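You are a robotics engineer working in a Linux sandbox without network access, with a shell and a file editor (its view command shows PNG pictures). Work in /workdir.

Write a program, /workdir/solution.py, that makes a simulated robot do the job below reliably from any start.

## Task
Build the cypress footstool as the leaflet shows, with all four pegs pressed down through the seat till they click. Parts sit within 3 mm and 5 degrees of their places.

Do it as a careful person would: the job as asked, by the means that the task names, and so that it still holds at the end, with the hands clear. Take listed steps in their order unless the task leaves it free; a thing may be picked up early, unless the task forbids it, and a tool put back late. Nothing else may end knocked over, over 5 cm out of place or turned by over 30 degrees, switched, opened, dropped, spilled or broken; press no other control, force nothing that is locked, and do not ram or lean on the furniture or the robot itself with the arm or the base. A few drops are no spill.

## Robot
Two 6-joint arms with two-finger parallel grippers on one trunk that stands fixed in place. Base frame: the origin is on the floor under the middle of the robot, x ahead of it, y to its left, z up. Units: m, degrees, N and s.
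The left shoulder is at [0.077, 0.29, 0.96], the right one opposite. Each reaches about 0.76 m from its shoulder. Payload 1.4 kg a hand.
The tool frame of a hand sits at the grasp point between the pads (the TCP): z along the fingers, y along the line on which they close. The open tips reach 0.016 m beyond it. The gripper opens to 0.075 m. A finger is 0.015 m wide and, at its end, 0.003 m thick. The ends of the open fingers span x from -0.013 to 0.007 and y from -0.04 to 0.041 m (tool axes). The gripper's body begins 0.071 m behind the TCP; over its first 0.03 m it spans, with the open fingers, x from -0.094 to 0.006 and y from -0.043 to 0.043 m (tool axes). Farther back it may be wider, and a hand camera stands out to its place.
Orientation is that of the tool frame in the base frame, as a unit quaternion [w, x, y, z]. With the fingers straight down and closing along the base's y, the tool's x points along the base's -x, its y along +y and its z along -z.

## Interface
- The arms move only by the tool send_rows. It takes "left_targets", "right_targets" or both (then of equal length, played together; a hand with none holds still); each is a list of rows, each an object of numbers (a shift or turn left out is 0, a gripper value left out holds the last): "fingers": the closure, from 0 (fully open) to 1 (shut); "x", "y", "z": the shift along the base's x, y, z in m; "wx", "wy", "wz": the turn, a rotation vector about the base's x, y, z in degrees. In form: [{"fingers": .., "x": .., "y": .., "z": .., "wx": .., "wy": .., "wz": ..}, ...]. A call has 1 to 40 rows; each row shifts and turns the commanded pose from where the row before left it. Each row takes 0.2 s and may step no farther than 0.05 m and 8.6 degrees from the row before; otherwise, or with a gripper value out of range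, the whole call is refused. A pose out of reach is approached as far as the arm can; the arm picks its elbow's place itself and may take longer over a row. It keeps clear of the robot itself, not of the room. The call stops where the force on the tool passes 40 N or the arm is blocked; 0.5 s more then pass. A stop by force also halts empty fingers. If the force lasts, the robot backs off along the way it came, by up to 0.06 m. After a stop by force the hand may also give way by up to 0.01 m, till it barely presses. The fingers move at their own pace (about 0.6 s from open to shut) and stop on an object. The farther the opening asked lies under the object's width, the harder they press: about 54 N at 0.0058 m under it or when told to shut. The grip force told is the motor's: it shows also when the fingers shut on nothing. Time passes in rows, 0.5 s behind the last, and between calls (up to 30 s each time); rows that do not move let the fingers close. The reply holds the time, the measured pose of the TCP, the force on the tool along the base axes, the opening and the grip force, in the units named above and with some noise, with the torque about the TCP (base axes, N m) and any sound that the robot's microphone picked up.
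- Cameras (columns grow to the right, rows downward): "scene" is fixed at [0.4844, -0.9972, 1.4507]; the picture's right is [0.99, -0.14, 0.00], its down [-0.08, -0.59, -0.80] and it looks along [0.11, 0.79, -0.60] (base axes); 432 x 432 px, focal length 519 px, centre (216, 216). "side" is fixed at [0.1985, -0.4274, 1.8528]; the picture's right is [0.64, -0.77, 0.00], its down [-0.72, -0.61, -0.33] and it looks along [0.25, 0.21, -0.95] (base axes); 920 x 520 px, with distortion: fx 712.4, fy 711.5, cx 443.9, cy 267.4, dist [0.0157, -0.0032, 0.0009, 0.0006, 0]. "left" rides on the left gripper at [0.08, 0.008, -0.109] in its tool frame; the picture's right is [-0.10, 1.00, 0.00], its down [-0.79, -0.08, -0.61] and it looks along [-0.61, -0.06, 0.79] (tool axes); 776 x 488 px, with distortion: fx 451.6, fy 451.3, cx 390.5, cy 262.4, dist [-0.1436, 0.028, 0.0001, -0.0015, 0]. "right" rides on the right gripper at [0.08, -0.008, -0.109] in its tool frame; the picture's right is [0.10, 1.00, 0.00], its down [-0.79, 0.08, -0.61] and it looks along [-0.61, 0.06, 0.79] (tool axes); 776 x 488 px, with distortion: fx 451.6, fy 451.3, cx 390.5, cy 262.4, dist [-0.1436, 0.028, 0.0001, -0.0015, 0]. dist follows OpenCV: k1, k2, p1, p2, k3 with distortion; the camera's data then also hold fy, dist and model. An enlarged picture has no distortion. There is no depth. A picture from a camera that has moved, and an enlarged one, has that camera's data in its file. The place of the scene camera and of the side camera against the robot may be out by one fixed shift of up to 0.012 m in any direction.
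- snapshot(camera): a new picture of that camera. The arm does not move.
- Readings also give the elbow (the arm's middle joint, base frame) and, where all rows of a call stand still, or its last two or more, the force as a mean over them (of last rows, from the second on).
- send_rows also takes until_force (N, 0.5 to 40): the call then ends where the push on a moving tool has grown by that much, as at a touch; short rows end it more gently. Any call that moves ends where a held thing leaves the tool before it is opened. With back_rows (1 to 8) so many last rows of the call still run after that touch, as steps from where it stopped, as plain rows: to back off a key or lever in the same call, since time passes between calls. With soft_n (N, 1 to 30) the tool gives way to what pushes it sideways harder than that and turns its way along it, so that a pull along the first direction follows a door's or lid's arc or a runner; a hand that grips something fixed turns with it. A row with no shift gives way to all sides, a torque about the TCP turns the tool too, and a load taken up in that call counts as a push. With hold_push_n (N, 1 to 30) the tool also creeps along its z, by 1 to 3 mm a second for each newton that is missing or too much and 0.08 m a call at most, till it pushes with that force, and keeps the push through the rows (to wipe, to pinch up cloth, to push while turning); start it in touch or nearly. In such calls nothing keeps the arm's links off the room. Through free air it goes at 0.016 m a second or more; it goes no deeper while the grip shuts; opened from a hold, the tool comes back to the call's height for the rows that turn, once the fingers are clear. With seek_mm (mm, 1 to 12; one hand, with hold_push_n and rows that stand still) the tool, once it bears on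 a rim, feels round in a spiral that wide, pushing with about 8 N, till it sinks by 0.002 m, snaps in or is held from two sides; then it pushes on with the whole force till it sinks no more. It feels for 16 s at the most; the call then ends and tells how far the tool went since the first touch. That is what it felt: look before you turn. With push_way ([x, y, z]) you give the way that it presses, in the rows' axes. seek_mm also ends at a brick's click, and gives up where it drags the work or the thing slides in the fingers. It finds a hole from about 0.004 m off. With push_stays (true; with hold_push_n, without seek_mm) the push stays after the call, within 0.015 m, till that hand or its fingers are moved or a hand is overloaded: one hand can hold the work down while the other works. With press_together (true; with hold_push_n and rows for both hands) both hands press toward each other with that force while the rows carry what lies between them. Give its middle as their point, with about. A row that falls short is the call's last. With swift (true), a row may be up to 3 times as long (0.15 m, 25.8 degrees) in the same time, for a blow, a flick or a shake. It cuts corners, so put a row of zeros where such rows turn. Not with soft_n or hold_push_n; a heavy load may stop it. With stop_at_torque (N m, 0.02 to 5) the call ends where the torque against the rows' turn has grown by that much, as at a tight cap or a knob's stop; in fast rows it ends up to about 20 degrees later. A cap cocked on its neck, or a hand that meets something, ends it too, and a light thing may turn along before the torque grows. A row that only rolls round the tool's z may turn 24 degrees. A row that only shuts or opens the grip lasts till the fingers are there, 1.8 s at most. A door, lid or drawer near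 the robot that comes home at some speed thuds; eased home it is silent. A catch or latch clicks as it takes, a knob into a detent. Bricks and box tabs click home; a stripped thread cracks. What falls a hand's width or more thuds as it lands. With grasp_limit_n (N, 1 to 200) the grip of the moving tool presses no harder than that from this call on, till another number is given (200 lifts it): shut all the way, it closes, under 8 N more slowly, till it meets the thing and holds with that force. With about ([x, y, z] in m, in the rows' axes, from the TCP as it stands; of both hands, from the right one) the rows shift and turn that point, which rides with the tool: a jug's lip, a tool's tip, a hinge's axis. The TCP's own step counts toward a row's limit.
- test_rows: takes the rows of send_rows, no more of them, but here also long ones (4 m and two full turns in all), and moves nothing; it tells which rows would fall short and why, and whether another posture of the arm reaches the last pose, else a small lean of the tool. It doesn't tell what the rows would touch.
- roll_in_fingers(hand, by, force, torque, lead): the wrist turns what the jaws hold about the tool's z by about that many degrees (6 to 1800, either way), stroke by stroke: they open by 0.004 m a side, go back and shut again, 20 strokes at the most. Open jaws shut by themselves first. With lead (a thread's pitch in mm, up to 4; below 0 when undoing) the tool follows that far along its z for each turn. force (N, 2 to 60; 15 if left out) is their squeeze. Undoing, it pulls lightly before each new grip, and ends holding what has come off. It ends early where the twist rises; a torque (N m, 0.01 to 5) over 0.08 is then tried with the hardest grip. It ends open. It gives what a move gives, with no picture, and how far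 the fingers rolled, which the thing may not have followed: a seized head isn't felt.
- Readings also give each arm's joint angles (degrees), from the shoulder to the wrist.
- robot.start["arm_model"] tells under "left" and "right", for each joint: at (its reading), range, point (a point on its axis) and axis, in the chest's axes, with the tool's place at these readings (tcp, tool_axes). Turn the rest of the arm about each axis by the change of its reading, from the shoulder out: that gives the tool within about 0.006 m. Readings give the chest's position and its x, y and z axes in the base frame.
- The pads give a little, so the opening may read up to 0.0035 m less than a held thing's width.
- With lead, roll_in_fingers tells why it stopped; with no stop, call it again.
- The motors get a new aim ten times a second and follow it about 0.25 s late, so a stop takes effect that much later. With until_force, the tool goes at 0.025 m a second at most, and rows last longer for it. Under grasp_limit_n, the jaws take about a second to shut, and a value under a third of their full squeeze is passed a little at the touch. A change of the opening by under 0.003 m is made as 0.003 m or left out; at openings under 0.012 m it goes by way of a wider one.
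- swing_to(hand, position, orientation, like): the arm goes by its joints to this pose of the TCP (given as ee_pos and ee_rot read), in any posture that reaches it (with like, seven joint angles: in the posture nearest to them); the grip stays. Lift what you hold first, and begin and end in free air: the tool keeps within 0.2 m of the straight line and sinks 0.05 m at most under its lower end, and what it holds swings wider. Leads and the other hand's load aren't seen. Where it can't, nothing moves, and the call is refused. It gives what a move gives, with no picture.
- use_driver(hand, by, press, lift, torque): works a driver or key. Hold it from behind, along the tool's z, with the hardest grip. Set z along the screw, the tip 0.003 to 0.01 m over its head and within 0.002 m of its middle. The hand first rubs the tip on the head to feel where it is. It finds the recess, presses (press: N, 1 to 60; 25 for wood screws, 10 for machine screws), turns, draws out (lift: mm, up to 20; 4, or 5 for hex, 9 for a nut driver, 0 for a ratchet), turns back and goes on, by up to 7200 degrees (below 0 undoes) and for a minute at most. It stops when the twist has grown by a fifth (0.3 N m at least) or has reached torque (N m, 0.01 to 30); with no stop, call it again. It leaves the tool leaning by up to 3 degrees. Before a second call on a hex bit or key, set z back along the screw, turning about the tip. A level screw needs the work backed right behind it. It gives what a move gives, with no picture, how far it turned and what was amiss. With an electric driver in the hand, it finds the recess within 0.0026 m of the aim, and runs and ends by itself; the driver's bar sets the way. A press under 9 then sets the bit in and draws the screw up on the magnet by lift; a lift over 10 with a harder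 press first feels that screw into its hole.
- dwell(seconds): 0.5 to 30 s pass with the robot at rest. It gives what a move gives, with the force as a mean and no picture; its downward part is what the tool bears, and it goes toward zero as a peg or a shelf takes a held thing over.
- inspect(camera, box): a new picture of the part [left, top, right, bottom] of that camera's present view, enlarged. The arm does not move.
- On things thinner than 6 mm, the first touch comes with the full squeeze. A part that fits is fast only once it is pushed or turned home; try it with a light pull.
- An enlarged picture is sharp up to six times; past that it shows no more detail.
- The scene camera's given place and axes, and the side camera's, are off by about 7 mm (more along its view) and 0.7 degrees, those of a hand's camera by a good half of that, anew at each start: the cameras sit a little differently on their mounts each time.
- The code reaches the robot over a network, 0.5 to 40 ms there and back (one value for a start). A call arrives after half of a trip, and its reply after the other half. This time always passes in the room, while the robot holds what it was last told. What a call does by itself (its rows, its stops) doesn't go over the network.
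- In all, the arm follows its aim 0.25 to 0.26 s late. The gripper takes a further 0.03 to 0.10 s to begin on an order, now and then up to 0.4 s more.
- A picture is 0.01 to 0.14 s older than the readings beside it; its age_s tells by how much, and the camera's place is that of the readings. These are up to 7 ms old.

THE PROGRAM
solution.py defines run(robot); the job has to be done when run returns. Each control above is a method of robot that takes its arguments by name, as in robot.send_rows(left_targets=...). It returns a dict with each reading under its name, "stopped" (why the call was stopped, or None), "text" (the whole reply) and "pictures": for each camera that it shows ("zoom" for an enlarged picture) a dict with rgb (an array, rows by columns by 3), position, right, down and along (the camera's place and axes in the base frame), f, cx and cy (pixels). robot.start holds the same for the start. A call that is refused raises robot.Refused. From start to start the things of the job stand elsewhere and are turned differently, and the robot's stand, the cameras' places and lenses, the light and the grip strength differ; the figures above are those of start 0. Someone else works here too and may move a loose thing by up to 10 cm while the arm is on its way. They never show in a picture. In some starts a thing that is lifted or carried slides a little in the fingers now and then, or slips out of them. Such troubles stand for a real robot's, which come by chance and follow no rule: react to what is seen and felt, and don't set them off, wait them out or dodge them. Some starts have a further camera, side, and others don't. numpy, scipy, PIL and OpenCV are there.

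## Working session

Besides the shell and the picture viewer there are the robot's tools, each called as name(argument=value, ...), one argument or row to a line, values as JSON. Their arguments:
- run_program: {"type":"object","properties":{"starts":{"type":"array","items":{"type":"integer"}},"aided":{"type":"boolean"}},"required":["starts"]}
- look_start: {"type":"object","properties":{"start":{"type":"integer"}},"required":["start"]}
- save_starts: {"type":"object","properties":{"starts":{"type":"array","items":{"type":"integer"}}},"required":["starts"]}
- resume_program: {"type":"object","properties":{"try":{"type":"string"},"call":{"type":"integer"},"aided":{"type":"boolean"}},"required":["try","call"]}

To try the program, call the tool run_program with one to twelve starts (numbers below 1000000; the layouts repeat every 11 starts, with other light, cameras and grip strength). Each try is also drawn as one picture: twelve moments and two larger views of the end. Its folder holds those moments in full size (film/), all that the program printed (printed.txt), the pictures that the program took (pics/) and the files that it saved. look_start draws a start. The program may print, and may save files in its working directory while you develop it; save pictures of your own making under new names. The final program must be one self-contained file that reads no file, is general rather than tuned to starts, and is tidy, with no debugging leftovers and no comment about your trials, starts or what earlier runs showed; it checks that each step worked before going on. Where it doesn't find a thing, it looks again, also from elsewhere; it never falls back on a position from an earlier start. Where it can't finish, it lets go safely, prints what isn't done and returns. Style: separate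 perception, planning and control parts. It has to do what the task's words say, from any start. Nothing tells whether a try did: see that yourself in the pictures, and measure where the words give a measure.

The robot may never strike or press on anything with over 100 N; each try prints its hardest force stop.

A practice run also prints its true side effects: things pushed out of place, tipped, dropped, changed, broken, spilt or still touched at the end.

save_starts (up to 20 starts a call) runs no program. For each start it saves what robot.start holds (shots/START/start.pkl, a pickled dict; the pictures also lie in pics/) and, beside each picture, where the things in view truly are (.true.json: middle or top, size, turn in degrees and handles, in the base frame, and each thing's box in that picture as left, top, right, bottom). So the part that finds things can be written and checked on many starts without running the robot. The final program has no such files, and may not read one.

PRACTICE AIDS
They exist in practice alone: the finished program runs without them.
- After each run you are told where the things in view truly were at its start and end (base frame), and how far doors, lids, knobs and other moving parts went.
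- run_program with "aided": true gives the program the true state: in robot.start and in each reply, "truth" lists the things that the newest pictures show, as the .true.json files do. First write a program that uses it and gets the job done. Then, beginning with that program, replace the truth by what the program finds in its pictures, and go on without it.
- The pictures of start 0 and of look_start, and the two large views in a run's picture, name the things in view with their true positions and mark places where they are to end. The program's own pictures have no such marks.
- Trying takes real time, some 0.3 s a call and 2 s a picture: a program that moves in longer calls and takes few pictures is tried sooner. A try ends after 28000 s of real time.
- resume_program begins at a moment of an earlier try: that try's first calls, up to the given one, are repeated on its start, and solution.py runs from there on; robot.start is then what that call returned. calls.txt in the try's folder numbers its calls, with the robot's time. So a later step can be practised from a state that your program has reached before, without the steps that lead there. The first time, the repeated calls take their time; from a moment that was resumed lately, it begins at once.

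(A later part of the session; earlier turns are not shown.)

```bash
cd /workdir; wc -l src/*.py dev/*.py; cat src/a_base.py src/b_parts.py
```

```text
   124 src/a_base.py
   193 src/b_parts.py
   221 src/c_arm.py
   407 src/d_fit.py
   127 src/e_find.py
   224 src/f_world.py
   188 src/g1_space.py
   387 src/g2_moves.py
    76 src/g3_stool.py
    81 src/h_control.py
   158 src/i_skills.py
    65 src/j_job.py
     4 src/z_main.py
    15 dev/back.py
     5 dev/build.py
    38 dev/ctl0.py
   117 dev/debug.py
    33 dev/det1.py
     5 dev/edit.py
    49 dev/fing.py
    51 dev/kin.py
    20 dev/kin0.py
    21 dev/layouts.py
    19 dev/lib.py
    31 dev/meas.py
    47 dev/meas2.py
     7 dev/meas3.py
     9 dev/mosaic.py
    32 dev/off.py
    38 dev/plan1.py
    34 dev/surv1.py
  2826 total
"""Builds the cypress footstool: two legs, the rail, the seat and four pegs."""

import itertools
import math
from dataclasses import dataclass
from functools import cache, cached_property

import cv2
import numpy as np
from scipy import fft
from scipy.spatial.transform import Rotation

# ======================================================================================
# Geometry. Poses are 4 x 4 matrices in the base frame; lengths in m, angles in degrees.
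# ======================================================================================

X, Y, Z = np.eye(3)


def turn(axis, degrees):
    """The rotation matrix about a unit axis."""
    return cv2.Rodrigues(np.asarray(axis, float) * math.radians(degrees))[0]


def pose(rotation=None, position=(0, 0, 0)):
    result = np.eye(4)
    if rotation is not None:
        result[:3, :3] = rotation
    result[:3, 3] = position
    return result


def shift(x=0.0, y=0.0, z=0.0):
    return pose(None, (x, y, z))


def upright(x, y, z, yaw):
    return pose(turn(Z, yaw), (x, y, z))


def raised(frame, height):
    return shift(z=height) @ frame


def inverse(frame):
    return pose(frame[:3, :3].T, -frame[:3, :3].T @ frame[:3, 3])


def carry(frame, points):
    """Takes points from a frame into its parent."""
    return np.asarray(points, float) @ frame[:3, :3].T + frame[:3, 3]


def spread_over(frames, points):
    """The same points carried by each of several poses."""
    return points @ np.swapaxes(frames[..., :3, :3], -1, -2) + frames[..., None, :3, 3]


def rotation_vector(rotation):
    """Axis times angle, in radians."""
    return Rotation.from_matrix(rotation[:3, :3]).as_rotvec()


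def difference(start, end):
    """The shift (m) and turn (degrees) from one pose to another, along the base axes."""
    return end[:3, 3] - start[:3, 3], np.degrees(rotation_vector(end[:3, :3] @ start[:3, :3].T))


def distance(start, end):
    step, spin = difference(start, end)
    return norm(step), norm(spin)


def miss(frame, wanted, points):
    """How far the worst of a frame's points is from its aim; height counts less."""
    return np.linalg.norm((carry(frame, points) - carry(wanted, points)) * [1, 1, 0.35], axis=1).max()


def between(start, end, share):
    step, spin = difference(start, end)
    return pose(turn(spin, share) @ start[:3, :3], start[:3, 3] + share * step)


def norm(vector):
    return float(np.linalg.norm(vector))


def unit(vectors):
    vectors = np.asarray(vectors, float)
    return vectors / np.maximum(np.linalg.norm(vectors, axis=-1, keepdims=True), 1e-12)


def heading(vector):
    return math.degrees(math.atan2(vector[1], vector[0]))


def yaw_of(frame):
    return heading(frame[:3, 0])


def wrap(degrees, period=360.0):
    return (degrees + period / 2) % period - period / 2


def angle_between(first, second):
    return math.degrees(math.acos(np.clip(unit(first) @ unit(second), -1, 1)))


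def aligning(first, second):
    """The smallest rotation that takes one direction to another."""
    return turn(unit(np.cross(first, second)), angle_between(first, second))


def skew(vector):
    return np.cross(np.eye(3), vector)


class Frame:
    """Something whose pose a fit may change."""

    def __init__(self, where):
        self.pose = where


# ======================================================================================
# The kit. A part's origin is the middle of its underside (a peg's: its middle), z is up,
# and x runs along the finished stool.
# ======================================================================================

TABLE = 0.74

LEG_THICK, LEG_WIDE, LEG_HIGH = 0.022, 0.135, 0.132
LEG_NOTCH, LEG_NOTCH_DEEP, LEG_BEVEL = 0.0192, 0.0295, 0.002
ARCH_WIDE, ARCH_HIGH = 0.068, 0.026
RAIL_LONG, RAIL_THICK, RAIL_HIGH = 0.228, 0.018, 0.0445
RAIL_NOTCH, RAIL_NOTCH_DEEP, RAIL_BEVEL, RAIL_CLIP = 0.0235, 0.0205, 0.002, (0.008, 0.012)
SEAT_LONG, SEAT_WIDE, SEAT_THICK, SEAT_BEVEL = 0.25, 0.15, 0.022, 0.004
GROOVE_WIDE, GROOVE_DEEP, GROOVE_BEVEL = 0.0235, 0.004, 0.0025
SLOT_LONG, SLOT_INNER, SLOT_OUTER = 0.084, 0.018, 0.044
LEG_SPAN, HOLE_SPAN, LEG_HOLE, SEAT_HOLE = 0.17, 0.092, 0.013, 0.0135
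BLOCK_LONG, BLOCK_WIDE, BLOCK_HIGH, BLOCK_PITCH, BLOCK_HOLE = 0.175, 0.036, 0.02, 0.045, 0.0134
PEG_LONG, PEG_THICK, PEG_BEVEL = 0.04, 0.012, (0.0022, 0.003)

SAMPLE_STEP = 0.004
NO_SLIVER = 0.05
CONTACT_SHADE = 0.0007  # a standing part's lower edge shows this much above its underside


class Shape:
    """Boxes for the bulk of a thing."""

    channel = "grey"
    fidelity = 0.0003  # how closely its outline in a picture follows the model

    def __init__(self, boxes):
        self.boxes = np.array(boxes, float)
        self.low, self.high = self.boxes[:, 0].min(0), self.boxes[:, 1].max(0)
        self.middle = (self.low + self.high) / 2
        self.radius = norm(self.high - self.low) / 2
        self.corners = np.array(list(itertools.product(*zip(self.low, self.high))))


class Board(Shape):
    """A wooden part: points along its sharp edges, with the two faces that meet there."""

    def __init__(self, boxes, edges):
        super().__init__(boxes)
        self.points, self.tangents, self.normals, self.across = (np.concatenate(column) for column in zip(*edges))
        self.points[:, 2] = np.maximum(self.points[:, 2], CONTACT_SHADE)


class Peg(Shape):
    """A bevelled cylinder along z, told from its surroundings by its red."""

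    channel = "red"
    fidelity = 0.0005

    def __init__(self):
        radius, end = PEG_THICK / 2, PEG_LONG / 2
        super().__init__([[(-radius, -radius, -end), (radius, radius, end)]])
        rings = [(radius - PEG_BEVEL[0], end), (radius, end - PEG_BEVEL[1])]
        angles = np.arange(32) * np.pi / 16
        self.rims = np.array([(r * math.cos(a), r * math.sin(a), side * z) for r, z in rings for side in (-1, 1) for a in angles])

    def outline(self, eye):
        """Points of the outline as seen from the eye, its direction there and the way to its redder side."""
        ahead = unit(-eye)
        first = unit(np.cross(ahead, X if abs(ahead[0]) < 0.7 else Y))
        rays = self.rims - eye
        flat = np.c_[rays @ first, rays @ np.cross(ahead, first)] / (rays @ ahead)[:, None]
        order = cv2.convexHull((flat * 1e3).astype(np.float32), returnPoints=False).ravel()
        order = np.r_[order, order[0]]
        walked = np.r_[0, np.cumsum(np.linalg.norm(np.diff(flat[order], axis=0), axis=1))]
        stops = (np.arange(40) + 0.5) / 40 * walked[-1]
        here, beyond = (np.stack([np.interp(s, walked, c) for c in self.rims[order].T], 1) for s in (stops, stops + 1e-5))
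        return here, unit(beyond - here), -here


def straight_edge(start, end, normals, across):
    """Samples of one edge; across holds, for each face, the way over it to its far side."""
    start, end = np.array(start, float), np.array(end, float)
    margin = 0.001 * unit(end - start)
    count = max(1, round(norm(end - start) / SAMPLE_STEP))
    shares = ((np.arange(count) + 0.5) / count)[:, None]
    points = start + margin + shares * (end - start - 2 * margin)
    return points, np.tile(unit(end - start), (count, 1)), np.tile(normals, (count, 1, 1)), np.tile(across, (count, 1, 1))


def prism_edges(half_outline, sideways, depth):
    """The edges of a board whose outline (sideways, z) is mirrored from its right half, listed upward."""
    outline = list(half_outline) + [(-u, z) for u, z in reversed(half_outline) if u > 0]
    corners = [u * sideways + z * Z for u, z in outline]
    front = np.cross(sideways, Z)
    edges = []
    for before, corner, after in zip(corners[-1:] + corners, corners, corners[1:] + corners[:1]):
        out, out_before = unit(np.cross(after - corner, front)), unit(np.cross(corner - before, front))
        if norm(after - corner) > 0.005:
            for side in (front, -front):
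                offset = side * depth / 2
                edges.append(straight_edge(corner + offset, after + offset, [out, side], [-side * depth, -out * 0.02]))
        if np.cross(out_before, out) @ front > 0.5:
            offset = front * depth / 2
            edges.append(straight_edge(corner - offset, corner + offset, [out_before, out], [before - corner, after - corner]))
    return edges


def hole_edge(x, y, z, width, count=14):
    angles = np.arange(count) * 2 * np.pi / count
    out = np.stack([np.cos(angles), np.sin(angles), np.zeros(count)], 1)
    up = np.tile(Z, (count, 1))
    return [x, y, z] + out * width / 2, np.cross(up, out), np.stack([up, -out], 1), np.stack([out, -up], 1) * NO_SLIVER


def make_leg():
    side, notch, floor, arch = LEG_WIDE / 2, LEG_NOTCH / 2, LEG_HIGH - LEG_NOTCH_DEEP, ARCH_WIDE / 2
    outline = [(arch * math.sin(a), ARCH_HIGH * math.cos(a)) for a in np.linspace(0, np.pi / 2, 6)]
    outline += [(side, 0), (side, LEG_HIGH), (notch + LEG_BEVEL, LEG_HIGH), (notch, LEG_HIGH - LEG_BEVEL), (notch, floor)]
    edges = prism_edges(outline, Y, LEG_THICK) + [hole_edge(0, s * HOLE_SPAN / 2, LEG_HIGH, LEG_HOLE) for s in (-1, 1)]
    x = LEG_THICK / 2
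    boxes = [[(-x, -side, 0), (x, -notch, LEG_HIGH)], [(-x, notch, 0), (x, side, LEG_HIGH)], [(-x, -side, 0), (x, side, floor)]]
    return Board(boxes, edges)


def make_rail():
    end, inner, outer = RAIL_LONG / 2, (LEG_SPAN - RAIL_NOTCH) / 2, (LEG_SPAN + RAIL_NOTCH) / 2
    outline = [(inner - RAIL_BEVEL, 0), (inner, RAIL_BEVEL), (inner, RAIL_NOTCH_DEEP), (outer, RAIL_NOTCH_DEEP),
               (outer, RAIL_BEVEL), (outer + RAIL_BEVEL, 0), (end - RAIL_CLIP[0], 0), (end, RAIL_CLIP[1]), (end, RAIL_HIGH)]
    y = RAIL_THICK / 2
    spans = [(-end, end, RAIL_NOTCH_DEEP), (-inner, inner, 0), (-end, -outer, 0), (outer, end, 0)]
    return Board([[(a, -y, z), (b, y, RAIL_HIGH)] for a, b, z in spans], prism_edges(outline, X, RAIL_THICK))


def seat_holes():
    return [np.array([a * LEG_SPAN / 2, b * HOLE_SPAN / 2, SEAT_THICK]) for a in (-1, 1) for b in (-1, 1)]


def make_seat():
    end, inner, outer = SEAT_LONG / 2, (LEG_SPAN - GROOVE_WIDE) / 2, (LEG_SPAN + GROOVE_WIDE) / 2
    outline = [(inner - GROOVE_BEVEL, 0), (inner, GROOVE_BEVEL), (inner, GROOVE_DEEP), (outer, GROOVE_DEEP),
               (outer, GROOVE_BEVEL), (outer + GROOVE_BEVEL, 0), (end, 0), (end, SEAT_THICK - SEAT_BEVEL),
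               (end - SEAT_BEVEL, SEAT_THICK)]
    edges = prism_edges(outline, X, SEAT_WIDE) + [hole_edge(*hole, SEAT_HOLE) for hole in seat_holes()]
    for side in (-1, 1):
        near, far = sorted((side * SLOT_INNER, side * SLOT_OUTER))
        x = SLOT_LONG / 2
        corners = np.array([(-x, near, SEAT_THICK), (x, near, SEAT_THICK), (x, far, SEAT_THICK), (-x, far, SEAT_THICK)])
        for corner, after in zip(corners, np.roll(corners, -1, 0)):
            out = unit(np.cross(after - corner, Z))
            edges.append(straight_edge(corner, after, [Z, -out], [out * NO_SLIVER, -Z * NO_SLIVER]))
    x, y = SLOT_LONG / 2, SEAT_WIDE / 2
    spans = [(-end, -y, -x, y), (x, -y, end, y), (-end, -y, end, -SLOT_OUTER), (-end, SLOT_OUTER, end, y),
             (-end, -SLOT_INNER, end, SLOT_INNER)]
    return Board([[(a, b, 0), (c, d, SEAT_THICK)] for a, b, c, d in spans], edges)


def make_block():
    x, y = BLOCK_LONG / 2, BLOCK_WIDE / 2
    edges = prism_edges([(x, 0), (x, BLOCK_HIGH)], X, BLOCK_WIDE)
    edges += [hole_edge((k - 1.5) * BLOCK_PITCH, 0, BLOCK_HIGH, BLOCK_HOLE) for k in range(4)]
    return Board([[(-x, -y, 0), (x, y, BLOCK_HIGH)]], edges)


LEG, RAIL, SEAT, BLOCK, PEG = make_leg(), make_rail(), make_seat(), make_block(), Peg()
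NAMES = {LEG: "leg", RAIL: "rail", SEAT: "seat", BLOCK: "block", PEG: "peg"}


class Body(Frame):
    """A thing in the room; on_table says that it is known to rest there."""

    def __init__(self, shape, where, on_table=True):
        super().__init__(where)
        self.shape, self.on_table = shape, on_table

    @property
    def middle(self):
        return carry(self.pose, self.shape.middle)

    @property
    def corners(self):
        return carry(self.pose, self.shape.corners)


def levelled(shape, where):
    """The nearest pose in which a shape rests on the table."""
    axes = where[:3, :3].T
    if shape is PEG:
        return lying_peg(where[0, 3], where[1, 3], heading(axes[2]))
    up = axes[np.abs(axes[:, 2]).argmax()]
    rotation = aligning(up * np.sign(up[2]), Z) @ where[:3, :3]
    lowest = (shape.corners @ rotation.T)[:, 2].min()
    return pose(rotation, (where[0, 3], where[1, 3], TABLE - lowest))


def lying_peg(x, y, facing, height=TABLE + PEG_THICK / 2):
    return upright(x, y, height, facing) @ pose(turn(Y, 90))
```

```bash
cd /workdir; cat src/c_arm.py src/d_fit.py
```

```text
# ======================================================================================
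# The robot. Joint angles: swing, shoulder, elbow, wrist pitch, wrist yaw, roll; all zero
# with the upper arm upright and forearm and tool pointing ahead.
# ======================================================================================

SIDES = {"left": 1, "right": -1}
SWING_AXIS, SHOULDER_OUT, SHOULDER_HIGH = (0.06, 0.3), 0.02, 0.96
UPPER_ARM, FOREARM, WRIST = 0.264, (0.245, 0.06), 0.074
FLANGE = pose(turn(Y, 90), (0.1663, 0, -0.044))
JOINT_LOW = np.array([-130, -80, -60, -88, -88, -118])
JOINT_HIGH = np.array([130, 110, 85, 88, 88, 118])
JOINT_AXES = (2, 1, 1, 1, 2, 0)
FULL_OPENING, FINGER_REACH = 0.075, 0.016
HAND_CAMERA, CAMERA_LEAN = (0.08, 0, -0.109), 37.6


def turns(axis, radians):
    """Poses that turn about x, y or z (0, 1, 2), for an array of angles."""
    result = np.zeros(np.shape(radians) + (4, 4))
    a, b = (axis + 1) % 3, (axis + 2) % 3
    result[..., axis, axis] = result[..., 3, 3] = 1
    result[..., a, a] = result[..., b, b] = np.cos(radians)
    result[..., b, a] = np.sin(radians)
    result[..., a, b] = -np.sin(radians)
    return result


def link_poses(hand, joints):
    """The poses of the six links and of the tool."""
    offsets = [(SWING_AXIS[0], SIDES[hand] * SWING_AXIS[1], SHOULDER_HIGH), (SHOULDER_OUT, 0, 0), (0, 0, UPPER_ARM),
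               (FOREARM[0], 0, FOREARM[1]), (WRIST, 0, 0), (0, 0, 0)]
    links = [np.eye(4)]
    for k, offset in enumerate(offsets):
        links.append(links[-1] @ shift(*offset) @ turns(JOINT_AXES[k], np.radians(joints[..., k])))
    return links[1:] + [links[-1] @ FLANGE]


def tool_pose(hand, joints):
    return link_poses(hand, joints)[-1]


def solve_joints(hand, tools):
    """The joint angles for tool poses; NaN where they are too far off."""
    wrist = tools[..., :3, :] @ inverse(FLANGE)[:, 3]
    x, y, z = np.moveaxis(wrist - [SWING_AXIS[0], SIDES[hand] * SWING_AXIS[1], SHOULDER_HIGH], -1, 0)
    swing = np.arctan2(y, x)
    cosine, sine = np.cos(swing)[..., None], np.sin(swing)[..., None]
    outward = cosine * tools[..., 0, :3] + sine * tools[..., 1, :3]
    sideways = cosine * tools[..., 1, :3] - sine * tools[..., 0, :3]
    yaw, pitch = np.arcsin(sideways[..., 2].clip(-1, 1)), np.arctan2(-tools[..., 2, 2], outward[..., 2])
    over = np.sin(pitch)[..., None] * outward + np.cos(pitch)[..., None] * tools[..., 2, :3]
    roll = np.arctan2(over[..., 1], -over[..., 0])
    out, up = np.hypot(x, y) - SHOULDER_OUT - WRIST * np.cos(pitch), z + WRIST * np.sin(pitch)
    forearm = math.hypot(*FOREARM)
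    stretch = (out ** 2 + up ** 2 - UPPER_ARM ** 2 - forearm ** 2) / (2 * UPPER_ARM * forearm)
    bend = np.arccos(np.where(np.abs(stretch) <= 1, stretch, np.nan))
    shoulder = np.arctan2(out, up) - np.arctan2(forearm * np.sin(bend), UPPER_ARM + forearm * np.cos(bend))
    elbow = bend - math.atan2(*FOREARM)
    return np.degrees(np.stack([swing, shoulder, elbow, pitch - shoulder - elbow, yaw, roll], -1))


def joint_room(joints):
    """Degrees left to the nearest end of a joint's range."""
    return np.nan_to_num(np.minimum(joints - JOINT_LOW, JOINT_HIGH - joints).min(-1), nan=-90)


def joint_slopes(hand, joints):
    """How the tool shifts and turns per radian of each joint."""
    *links, tool = link_poses(hand, joints)
    axes = np.array([link[:3, k] for link, k in zip(links, JOINT_AXES)])
    return np.hstack([np.cross(axes, [tool[:3, 3] - link[:3, 3] for link in links]), axes]).T


def pointing(facing, lean=0.0, roll=0.0):
    """A tool rotation: fingers down, camera looking along the heading, fingers leaning that way and to its left."""
    return turn(Z, facing) @ turn(X, roll) @ turn(Y, -lean) @ np.diag([-1.0, 1, -1])


def lump(low_end, high_end):
    """Eight corners from two rectangles (x from, x to, y from, y to, z)."""
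    return np.array([[[(end[i], end[j], end[4]) for j in (2, 3)] for i in (0, 1)] for end in (low_end, high_end)], float)


def box_lump(low, high):
    return lump(*[(low[0], high[0], low[1], high[1], z) for z in (low[2], high[2])])


def lump_points(lumps, spacing):
    """Points spread over the skin of some lumps."""
    points = []
    for corners in lumps:
        shares = [np.linspace(0, 1, int(np.linalg.norm(np.diff(corners, axis=k), axis=-1).max() / spacing) + 2) for k in range(3)]
        a, b, c = (grid.ravel() for grid in np.meshgrid(*shares))
        skin = (a % 1 == 0) | (b % 1 == 0) | (c % 1 == 0)
        points.append(np.einsum("in,jn,kn,ijkd->nd", [1 - a, a], [1 - b, b], [1 - c, c], corners)[skin])
    points = np.vstack(points)
    _, kept = np.unique(np.rint(points / spacing), axis=0, return_index=True)
    return np.vstack([points[kept], np.reshape(lumps, (-1, 3))])


def finger_lumps(opening):
    cuts = [(-0.008, 0.007, 0.003, FINGER_REACH), (-0.029, 0.008, 0.0065, -0.012), (-0.058, 0.008, 0.02, -0.045)]
    ends = [(back, front, opening / 2 - 0.0005, opening / 2 + thick, z) for back, front, thick, z in cuts]
    return [lump(a, b) * [1, side, 1] for a, b in zip(ends, ends[1:]) for side in (-1, 1)]


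def palm_lumps(opening):
    """The fingers' roots and slides, and the gripper's body."""
    inner, outer = opening / 2, opening / 2 + 0.023
    root = lump((-0.058, 0.008, inner, outer, -0.045), (-0.096, 0.008, inner, outer, -0.055))
    wide = max(outer, 0.043)
    return [root, root * [1, -1, 1], box_lump((-0.096, -wide, -0.09), (0.008, wide, -0.062))]


MOTOR_LUMPS = [box_lump((-0.074, -0.03, -0.2), (-0.014, 0.03, -0.09))]
CAMERA_LUMPS = [box_lump((-0.014, -0.012, -0.13), (0.08, 0.012, -0.118)), box_lump((0.078, -0.02, -0.14), (0.108, 0.02, -0.107))]
ARM_LUMPS = {1: box_lump((-0.04, -0.05, 0), (0.04, 0.05, 0.3)), 2: box_lump((-0.03, -0.04, 0.01), (0.28, 0.04, 0.1)),
             3: box_lump((-0.03, -0.04, -0.035), (0.105, 0.04, 0.095))}


class Fingers(Shape):
    """The dark outline that a hand's camera sees of its own open fingers."""

    # Each edge: start, end (y counted from the finger's inner face), samples, and the way out of the finger.
    EDGES = [((8.1, 22.0, -51.3), (7.5, 6.4, -12.3), 12, (0, 10, 0)), ((7.5, 6.4, -12.3), (7.1, 2.1, 13.9), 9, (0, 10, 0)),
             ((4.1, -0.7, 15.3), (-6.9, -0.6, 14.7), 5, (0, 0, 10)), ((-6.8, -1.2, 12.1), (-38.9, 0.6, -24.9), 14, (-10, 0, 8))]

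    def __init__(self, opening):
        super().__init__(np.zeros((1, 2, 3)))
        rows = []
        for start, end, count, out in self.EDGES:
            way = np.subtract(end, start)
            rows += [np.array([start + share * way + Y * opening * 500, way, out]) / 1000 * [1, side, 1]
                     for share in np.linspace(0.1, 0.9, count) for side in (-1, 1)]
        self.rows = np.array(rows)

    def outline(self, eye):
        return self.rows[:, 0], unit(self.rows[:, 1]), self.rows[:, 2]


class Arm:
    """One arm's readings, with a running estimate (a Kalman filter) of how far they lie from the truth.

    The errors are a lasting and a passing offset of each joint, in radians, and a shift of the whole arm.
    """

    SPREADS = np.r_[np.radians([2.5] * 6 + [0.5] * 6), 0.008, 0.008, 0.003]
    PASSING = slice(6, 12)
    MEMORY = 80.0  # degrees of joint travel over which the passing offsets are renewed

    def __init__(self, hand, reply):
        self.hand = hand
        self.errors, self.covariance = np.zeros(15), np.diag(self.SPREADS ** 2)
        self.tool = Frame(np.eye(4))
        self.load = self.in_hand = self.joints = None
        self.read(reply)

    def read(self, reply):
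        rotation = Rotation.from_quat(np.roll(reply[self.hand + "_ee_rot"], -1)).as_matrix()
        self.reading = pose(rotation, reply[self.hand + "_ee_pos"])
        self.opening, self.force = reply[self.hand + "_width"], np.array(reply[self.hand + "_contact_force"])
        joints = solve_joints(self.hand, self.reading)
        if np.isnan(joints).any():
            angles, side = np.delete(reply[self.hand + "_joint angles"], 2), SIDES[self.hand]
            joints = (angles - [0, 0, 90, 0, 90, 0]) * [-side, 1, 1, 1, side, -side]
        if self.joints is not None:
            self.forget(np.abs(joints - self.joints).sum())
        self.joints = joints
        self._place()

    def forget(self, travel):
        kept = np.ones(15)
        kept[self.PASSING] = math.exp(-travel / self.MEMORY)
        self.errors = self.errors * kept
        self.covariance = self.covariance * np.outer(kept, kept) + np.diag(self.SPREADS ** 2 * (1 - kept ** 2))

    @property
    def offsets(self):
        return np.degrees(self.errors[:6] + self.errors[self.PASSING])

    def links(self, joints=None):
        """The true poses of the links and the tool at these joint readings."""
        joints = self.joints if joints is None else joints
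        return [shift(*self.errors[12:]) @ link for link in link_poses(self.hand, joints + self.offsets)]

    def solve(self, tools):
        """The joint readings at which the tool truly has these poses."""
        moved = np.array(tools)
        moved[..., :3, 3] -= self.errors[12:]
        return solve_joints(self.hand, moved) - self.offsets

    def _slopes(self, joints=None):
        slopes = joint_slopes(self.hand, (self.joints if joints is None else joints) + self.offsets)
        return np.hstack([slopes, slopes, np.eye(6)[:, :3]])

    def tool_doubt(self):
        """The covariance of the tool's shift and turn along the base axes."""
        slopes = self._slopes()
        return slopes @ self.covariance @ slopes.T + np.diag([2e-4] * 3 + [1e-3] * 3) ** 2

    def height_doubt(self, joints):
        """The spread of the tool's true height at other joint readings."""
        slopes = self._slopes(joints)[2]
        return math.sqrt(slopes[:6] @ self.covariance[:6, :6] @ slopes[:6] + (slopes ** 2 * self.SPREADS ** 2)[self.PASSING].sum())

    def learn(self, seen, doubt):
        """Takes in a pose of the tool, with its covariance, that a fit found from this estimate."""
        before = self.tool_doubt()
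        gain = self.covariance @ self._slopes().T @ np.linalg.inv(before)
        for _ in range(3):
            step, spin = difference(self.links()[-1], seen)
            self.errors = self.errors + gain @ np.r_[step, np.radians(spin)]
        self.covariance = self.covariance - gain @ (before - doubt) @ gain.T
        self._place()

    def _place(self):
        self.tool.pose = self.links()[-1]
        if self.load is not None:
            self.load.pose = self.tool.pose @ self.in_hand


# ======================================================================================
# Perception, first part: laying the parts' edges over pictures.
# ======================================================================================

GLARE = 0.2  # pixels by which bright faces usually spread over their edges
FEWEST_SAMPLES = 4
PALM_SHADE = 0.085  # this near to a hand, a top face need not be bright


@dataclass
class Tie:
    """What is known beforehand: a frame's pose in a parent (None: the base), and its covariance along the base axes."""

    child: Frame
    expected: np.ndarray
    doubt: np.ndarray
    parent: Frame = None

    @cached_property
    def stiffness(self):
        return np.linalg.cholesky(np.linalg.inv(self.doubt)).T


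def spread(metres, degrees, axes=np.eye(4)):
    """A covariance of shift and turn, from the spreads along the axes of a pose."""
    scaled = np.kron(np.eye(2), axes[:3, :3]) * np.r_[np.broadcast_to(metres, 3), np.radians(np.broadcast_to(degrees, 3))]
    return scaled @ scaled.T


def camera_pose(picture):
    axes = np.array([picture["right"], picture["down"], picture["along"]], float).T
    return pose(Rotation.from_matrix(axes).as_matrix(), picture["position"])


class View:
    """A picture without distortion, from a camera that is mounted on a frame."""

    def __init__(self, picture, frame, mount=None):
        self.frame, self.mount = frame, np.eye(4) if mount is None else mount
        self.f = float(picture["f"])
        self.centre = np.array([picture["cx"], picture["cy"]], float) - 0.5
        rgb = np.ascontiguousarray(picture["rgb"])
        valid = np.ones(rgb.shape[:2], np.uint8)
        if picture.get("dist") is not None:
            rgb, valid = self._undistort(picture, rgb, valid)
        self.rgb = rgb
        self.grey = rgb.astype(np.float32).mean(2)
        self.usable = cv2.erode(valid, np.ones((7, 7), np.uint8), borderValue=0)
        self.glare = GLARE
        self.palms = []

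    def _undistort(self, picture, rgb, valid):
        size, dist = np.array(rgb.shape[1::-1]), np.array(picture["dist"], float)
        lens = np.array([[self.f, 0, self.centre[0]], [0, picture["fy"], self.centre[1]], [0, 0, 1]])
        border = size // 10 if dist[0] < -0.05 else 0 * size
        self.centre = self.centre + border
        ideal = np.array([[self.f, 0, self.centre[0]], [0, self.f, self.centre[1]], [0, 0, 1]])
        maps = cv2.initUndistortRectifyMap(lens, dist, None, ideal, (size + 2 * border).tolist(), cv2.CV_32FC1)
        return cv2.remap(rgb, *maps, cv2.INTER_CUBIC, borderMode=cv2.BORDER_REPLICATE), cv2.remap(valid, *maps, cv2.INTER_NEAREST)

    @property
    def pose(self):
        return self.frame.pose @ self.mount

    def project(self, points):
        """Pixels and depths of points in the base frame."""
        local = carry(inverse(self.pose), points)
        return local[..., :2] / np.maximum(local[..., 2:], 1e-3) * self.f + self.centre, local[..., 2]

    def rays(self, pixels):
        flat = (np.asarray(pixels, float) - self.centre) / self.f
        return unit(np.concatenate([flat, np.ones_like(flat[..., :1])], -1)) @ self.pose[:3, :3].T

    def on_level(self, pixels, height):
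        """Where the rays of these pixels meet a level plane."""
        rays, eye = self.rays(pixels), self.pose[:3, 3]
        return eye + rays * (height - eye[2]) / np.minimum(rays[..., 2:], -1e-3)

    def shows(self, pixels):
        u, v = np.rint(pixels).clip(-1, 1e4).astype(int).T
        high, wide = self.usable.shape
        return (u >= 0) & (v >= 0) & (u < wide) & (v < high) & (self.usable[v.clip(0, high - 1), u.clip(0, wide - 1)] > 0)

    def cover(self, corners, margin):
        """Rules out the pixels behind a convex lump, widened by margin (m)."""
        local = carry(inverse(self.pose), corners)
        front, back = local[local[:, 2] >= 0.01], local[local[:, 2] < 0.01]
        if len(front) == 0:
            return
        cuts = [a + (b - a) * (a[2] - 0.01) / (a[2] - b[2]) for a in front for b in back]
        local = np.vstack([front] + cuts)
        ring = np.array([(math.cos(a), math.sin(a), 0) for a in np.arange(8) * np.pi / 4]) * margin
        local = (local[:, None] + ring).reshape(-1, 3)
        pixels = (local[:, :2] / local[:, 2:] * self.f + self.centre).clip(-2e4, 2e4)
        cv2.fillConvexPoly(self.usable, cv2.convexHull(np.rint(pixels).astype(np.int32)), 0)

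    @cached_property
    def red(self):
        red, green, _ = cv2.split(cv2.GaussianBlur(self.rgb.astype(np.float32), (0, 0), 0.6))
< truncated lines 321-336 >
...p.clip((size - 0.01) / 0.04, 0, 1) * self.usable
        maps = []
        for angle in np.arange(16) * np.pi / 8:
            agreement = np.clip(((du * math.cos(angle) + dv * math.sin(angle)) / size - 0.85) / 0.1, 0, 1)
            maps.append(cv2.GaussianBlur(cv2.dilate(strength * agreement, np.ones((3, 3))), (0, 0), 1.5)[1::3, 1::3])
        return np.array(maps)


@dataclass
class Sighting:
    """The edge samples of one body that one view should show, and where the picture has them."""

    view: View
    body: Body
    points: np.ndarray
    pixels: np.ndarray
    normals: np.ndarray
    bright_side: np.ndarray
    weights: np.ndarray
    coarseness: float  # pixels within which an edge counts as met
    found: np.ndarray = None
    rising: np.ndarray = None
    scale: float = 1.0

    def errors(self):
        pixels, _ = self.view.project(carry(self.body.pose, self.points))
        return ((self.found - pixels) * self.normals).sum(1) + self.view.glare * self.glaring

    def hits(self):
        return self.weights[(self.rising != 0) & (np.abs(self.errors()) < self.coarseness)].sum()

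    @property
    def glaring(self):
        return self.rising * (self.body.shape.channel == "grey")


def box_crossings(body, eye, points, margin=0.0):
    """Where the lines from the eye (0) through the points (1) enter and leave the body's boxes."""
    back = inverse(body.pose)
    eye, points = carry(back, eye), carry(back, points)
    ways = points - eye
    ways = np.where(np.abs(ways) < 1e-9, 1e-9, ways)[:, None]
    first = (body.shape.boxes[:, 0] - margin - eye) / ways
    second = (body.shape.boxes[:, 1] + margin - eye) / ways
    return np.minimum(first, second).max(2), np.maximum(first, second).min(2)


def may_overlap(eye, *pair):
    ways = [body.middle - eye for body in pair]
    sizes = [math.degrees(math.asin(min(1.0, body.shape.radius / norm(way)))) for body, way in zip(pair, ways)]
    return angle_between(*ways) < sum(sizes)


def sight(view, body, others=()):
    """Predicts which of a body's edge samples the view shows, and on which side of each the picture is brighter."""
    shape, rotation, eye = body.shape, body.pose[:3, :3], view.pose[:3, 3]
    if isinstance(shape, Board):
        own, tangents, inward = shape.points, shape.tangents, None
    else:
        own, tangents, inward = shape.outline(carry(inverse(body.pose), eye))
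    points = carry(body.pose, own)
    pixels, depths = view.project(points)
    index = np.flatnonzero((depths > 0.02) & view.shows(pixels))
    if len(index) < FEWEST_SAMPLES:
        return None
    own, points, pixels = own[index], points[index], pixels[index]
    along = view.project(points + tangents[index] @ rotation.T * 0.001)[0] - pixels
    normals = unit(along[:, ::-1] * [-1, 1])
    if inward is None:
        keep, bright_side, crease = board_faces(view, body, index, points, pixels, normals)
        for palm in view.palms:
            bright_side[np.linalg.norm(points - palm, axis=1) < PALM_SHADE] = 0
    else:
        bright_side = np.sign(((view.project(points + inward[index] @ rotation.T * 0.1)[0] - pixels) * normals).sum(1))
        keep = crease = np.ones(len(index), bool)
    for other in others:
        if other is not body and may_overlap(eye, body, other):
            enter, leave = box_crossings(other, eye, points, 0.001)
            crossed = (enter < leave) & (leave > 0)
            keep = keep & ~(crossed & (enter < 1)).any(1)
            bright_side[crossed.any(1) & ~crease] = 0
    if keep.sum() < FEWEST_SAMPLES:
        return None
    weights = np.minimum(1, np.linalg.norm(along, axis=1) * SAMPLE_STEP * 1000 / 6)
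    coarseness = max(0.9, shape.fidelity * view.f / np.median(depths[index]))
    return Sighting(view, body, own[keep], pixels[keep], normals[keep], bright_side[keep], weights[keep], coarseness)


def board_faces(view, body, index, points, pixels, normals):
    """Which samples are in plain sight, on which side they have a top face, and which show both their faces."""
    rotation, eye = body.pose[:3, :3], view.pose[:3, 3]
    faces = body.shape.normals[index] @ rotation.T
    across = view.project(points[:, None] + body.shape.across[index] @ rotation.T * 0.1)[0] - pixels[:, None]
    widths = (across * normals[:, None]).sum(2) * 10
    shown = ((faces * (eye - points)[:, None]).sum(2) > 0) & (np.abs(widths) > 0.7)
    enter, leave = box_crossings(body, eye, points)
    buried = (np.minimum(leave, 1) - enter).max(1, initial=0) * np.linalg.norm(points - eye, axis=1) > 0.004
    keep = shown.any(1) & ~(shown & (np.abs(widths) < 3)).any(1) & ~buried
    return keep, (np.sign(widths) * (shown & (faces[..., 2] > 0.8))).sum(1), shown.all(1)


def sample(image, pixels):
    """Reads an image at a table of pixel places."""
    pixels = pixels.astype(np.float32)
    return cv2.remap(image, pixels[..., 0], pixels[..., 1], cv2.INTER_LINEAR, borderMode=cv2.BORDER_REPLICATE)


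def find_edges(sighting, reach):
    """Looks up to reach pixels to both sides of each sample for the picture's edge."""
    step = max(0.5, reach / 12)
    half = int(reach / step) + 4
    offsets = np.arange(-half, half + 1) * step
    normals = sighting.normals
    line = sighting.pixels[:, None] + offsets[:, None] * normals[:, None]
    sideways = (normals[:, ::-1] * [1, -1])[:, None]
    image = getattr(sighting.view, sighting.body.shape.channel)
    profile = sum(sample(image, line + k * sideways) for k in (-1.2, 0, 1.2)) / 3
    taps = [0.25, 0.45, 0.3] if step < 0.8 else [0.7, 0.3, 0.0]
    size = profile.shape[1]
    pairs = [(profile[:, 3 + k:size - 3 + k], profile[:, 3 - k:size - 3 - k]) for k in (1, 2, 3)]
    slope = sum(tap * (ahead - behind) for tap, (ahead, behind) in zip(taps, pairs))
    side = sighting.bright_side[:, None]
    height = np.where(side == 0, np.abs(slope), side * slope)
    contrast = height[:, 1:-1] / (profile[:, 4:-4] + 40)
    peak = (height[:, 1:-1] >= height[:, :-2]) & (height[:, 1:-1] > height[:, 2:]) & (contrast > 0.035)
    score = np.where(peak, np.minimum(contrast, 0.3) * np.exp(-(offsets[4:-4] / reach) ** 2), 0)
    rows, best = np.arange(len(score)), score.argmax(1)
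    left, middle, right = (height[rows, best + k] for k in range(3))
    fine = np.clip(0.5 * (left - right) / np.minimum(left - 2 * middle + right, -1e-6), -0.5, 0.5)
    sighting.found = sighting.pixels + (offsets[4 + best] + fine * step)[:, None] * normals
    sighting.rising = np.sign(slope[rows, best + 1]) * ((score[rows, best] > 0) & sighting.view.shows(sighting.found))
    return sighting


class Fit:
    """Adjusts the tied frames until the bodies' edges lie on those of the views."""

    def __init__(self, views, ties, solids=()):
        self.views, self.ties, self.solids = views, ties, solids
        self.slots = {bond.child: slice(6 * k, 6 * k + 6) for k, bond in enumerate(ties)}
        self.size = 6 * len(ties) + len(views)
        self.sightings = {}
        self.step()

    def predict(self, views, bodies):
        sightings = [sight(view, body, self.solids) for view in views for body in bodies]
        return [s for s in sightings if s is not None]

    def chosen(self, views=None, bodies=None):
        return [s for s in self.sightings.values() if s.view in (views or self.views) and (bodies is None or s.body in bodies)]

    def drop(self, views, bodies):
        for s in self.chosen(views, bodies):
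            del self.sightings[s.view, s.body]

    def refine(self, views, bodies, reaches):
        for reach in reaches:
            self.drop(views, bodies)
            fresh = [find_edges(s, reach * max(1.0, s.coarseness / 1.2)) for s in self.predict(views, bodies)]
            self.sightings.update({(s.view, s.body): s for s in fresh})
            for share in (0.5, 0.25, 0.2):
                for s in fresh:
                    s.scale = max(reach * share, 0.6 * s.coarseness)
                self.step()
        return self

    def align(self, view, bodies, tries=4):
        """Brings these bodies' outline onto the view's edges, searching as far as it may be off."""
        self.drop([view], bodies)
        self.step()
        sightings = self.predict([view], bodies)
        if not sightings:
            return
        slopes = np.vstack([self._edge_slopes(s) for s in sightings])
        reach = min(80.0, 3 * math.sqrt(np.percentile((slopes @ self.covariance * slopes).sum(1), 90)))
        if reach < 4:
            self.refine([view], bodies, (5, 3))
            return
        start, outcomes = self.state(), []
        for warp in likely_warps(view, sightings, reach + 6, tries) or [np.copy]:
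            self.restore(start)
            for s in sightings:
                s.found, s.rising, s.scale = warp(s.pixels), np.ones(len(s.points)), 15.0
                self.sightings[view, s.body] = s
            self.step()
            self.step()
            self.refine([view], bodies, (10, 5, 3) if reach > 12 else (5, 3))
            outcomes.append((self.merit(), self.state()))
            if self.support([view], bodies)[0] > 0.8:
                break
        self.restore(max(outcomes, key=lambda outcome: outcome[0])[1])

    def state(self):
        return [frame.pose for frame in self.slots], [view.glare for view in self.views], dict(self.sightings), self.covariance

    def restore(self, state):
        poses, glares, sightings, self.covariance = state
        self.sightings = dict(sightings)
        for frame, where in zip(self.slots, poses):
            frame.pose = where
        for view, glare in zip(self.views, glares):
            view.glare = glare

    def support(self, views=None, bodies=None):
        """The share of the expected edge samples that lie on an edge of the picture, and the number expected."""
        sightings = self.chosen(views, bodies)
        expected = sum(s.weights.sum() for s in sightings)
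        return sum(s.hits() for s in sightings) / max(expected, 1e-9), expected

    def merit(self):
        share, expected = self.support()
        return expected * share ** 2 - 0.5 * sum(norm(self._tie_terms(bond)[0]) ** 2 for bond in self.ties)

    def doubt(self, frame):
        return self.covariance[self.slots[frame], self.slots[frame]]

    def _tie_terms(self, bond):
        wanted = bond.expected if bond.parent is None else bond.parent.pose @ bond.expected
        step, spin = difference(wanted, bond.child.pose)
        slopes = np.zeros((6, self.size))
        slopes[:, self.slots[bond.child]] = bond.stiffness
        if bond.parent in self.slots:
            slopes[:, self.slots[bond.parent]] = -bond.stiffness @ lever(wanted[:3, 3] - bond.parent.pose[:3, 3])
        return -bond.stiffness @ np.r_[step, np.radians(spin)], slopes

    def _edge_slopes(self, s):
        view, eye = s.view, s.view.pose
        points = carry(s.body.pose, s.points)
        local = carry(inverse(eye), points)
        depth = np.maximum(local[:, 2:], 0.01)
        way = np.c_[s.normals, -(s.normals * local[:, :2] / depth).sum(1)] @ eye[:3, :3].T * view.f / depth
        slopes = np.zeros((len(points), self.size))
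        for frame, sign in ((s.body, 1), (view.frame, -1)):
            if frame in self.slots:
                slopes[:, self.slots[frame]] += sign * np.c_[way, np.cross(points - frame.pose[:3, 3], way)]
        return slopes

    def _edge_terms(self, s):
        slopes, errors = self._edge_slopes(s), s.errors()
        slopes[:, 6 * len(self.ties) + self.views.index(s.view)] = -s.glaring
        trust = np.sqrt(s.weights * np.abs(s.rising)) / (1 + (errors / (1.5 * s.scale)) ** 2) / max(s.scale, 0.7)
        return errors * trust, slopes * trust[:, None]

    def step(self):
        terms = [self._tie_terms(bond) for bond in self.ties] + [self._edge_terms(s) for s in self.sightings.values()]
        glares = np.eye(self.size)[6 * len(self.ties):] / 0.12
        terms.append((np.array([(GLARE - view.glare) / 0.12 for view in self.views]), glares))
        errors, slopes = np.concatenate([term[0] for term in terms]), np.vstack([term[1] for term in terms])
        self.covariance = np.linalg.inv(slopes.T @ slopes)
        change = self.covariance @ (slopes.T @ errors)
        for frame, slot in self.slots.items():
            step, spin = change[slot][:3], change[slot][3:]
            frame.pose = pose(cv2.Rodrigues(spin)[0] @ frame.pose[:3, :3], frame.pose[:3, 3] + step)
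        for view, more in zip(self.views, change[6 * len(self.ties):]):
            view.glare += more


def lever(arm):
    """How a frame's small shift and turn move and turn a point at this arm from its origin."""
    return np.block([[np.eye(3), -skew(arm)], [np.zeros((3, 3)), np.eye(3)]])


def likely_warps(view, sightings, reach, count):
    """The shifts, turns and scalings of the predicted outline that meet the most edges in the picture."""
    sightings = [s for s in sightings if s.body.shape.channel == "grey"] or sightings
    pixels, normals, sides = (np.concatenate([getattr(s, name) for s in sightings]) for name in ("pixels", "normals", "bright_side"))
    chosen = np.unique(np.linspace(0, len(pixels) - 1, 160).astype(int))
    pixels, normals, sides = pixels[chosen], normals[chosen], sides[chosen]
    span, centre = int(reach / 3) + 1, pixels.mean(0)
    maps = getattr(view, sightings[0].body.shape.channel + "_edges")
    maps = np.pad(maps, ((0, 0), (span, span), (span, span)), constant_values=0.2)
    windows = np.lib.stride_tricks.sliding_window_view(maps, (2 * span + 1, 2 * span + 1), axis=(1, 2))
    nearness = np.add.outer(*[np.linspace(-1, 1, 2 * span + 1) ** 2] * 2)
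    share = min(1.0, reach / 40)
    found = []
    for degrees in np.array([0, -2.5, 2.5, -5, 5]) * share:
        for scale in 1 + np.array([0, -0.04, 0.04]) * share:
            matrix = scale * turn(Z, degrees)[:2, :2]
            u, v = np.rint(((pixels - centre) @ matrix.T + centre - 1) / 3).astype(int).T
            u, v = u.clip(0, windows.shape[2] - 1), v.clip(0, windows.shape[1] - 1)
            way = np.rint((np.arctan2(normals[:, 1], normals[:, 0]) + math.radians(degrees)) * 8 / np.pi).astype(int)
            ahead, behind = windows[way % 16, v, u], windows[(way + 8) % 16, v, u]
            score = np.maximum(ahead * (sides >= 0)[:, None, None], behind * (sides <= 0)[:, None, None]).mean(0)
            score = (score - 0.03 * nearness).astype(np.float32)
            for dv, du in np.argwhere((score == cv2.dilate(score, np.ones((5, 5)))) & (score > 0.6 * score.max())):
                found.append((score[dv, du], matrix, 3.0 * (np.array([du, dv]) - span)))
    best = []
    for _, matrix, offset in sorted(found, key=lambda entry: -entry[0]):
        if len(best) < count and all(norm(offset - other) > 7 for _, other in best):
            best.append((matrix, offset))
    return [lambda p, matrix=matrix, offset=offset: (p - centre) @ matrix.T + centre + offset for matrix, offset in best]
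```

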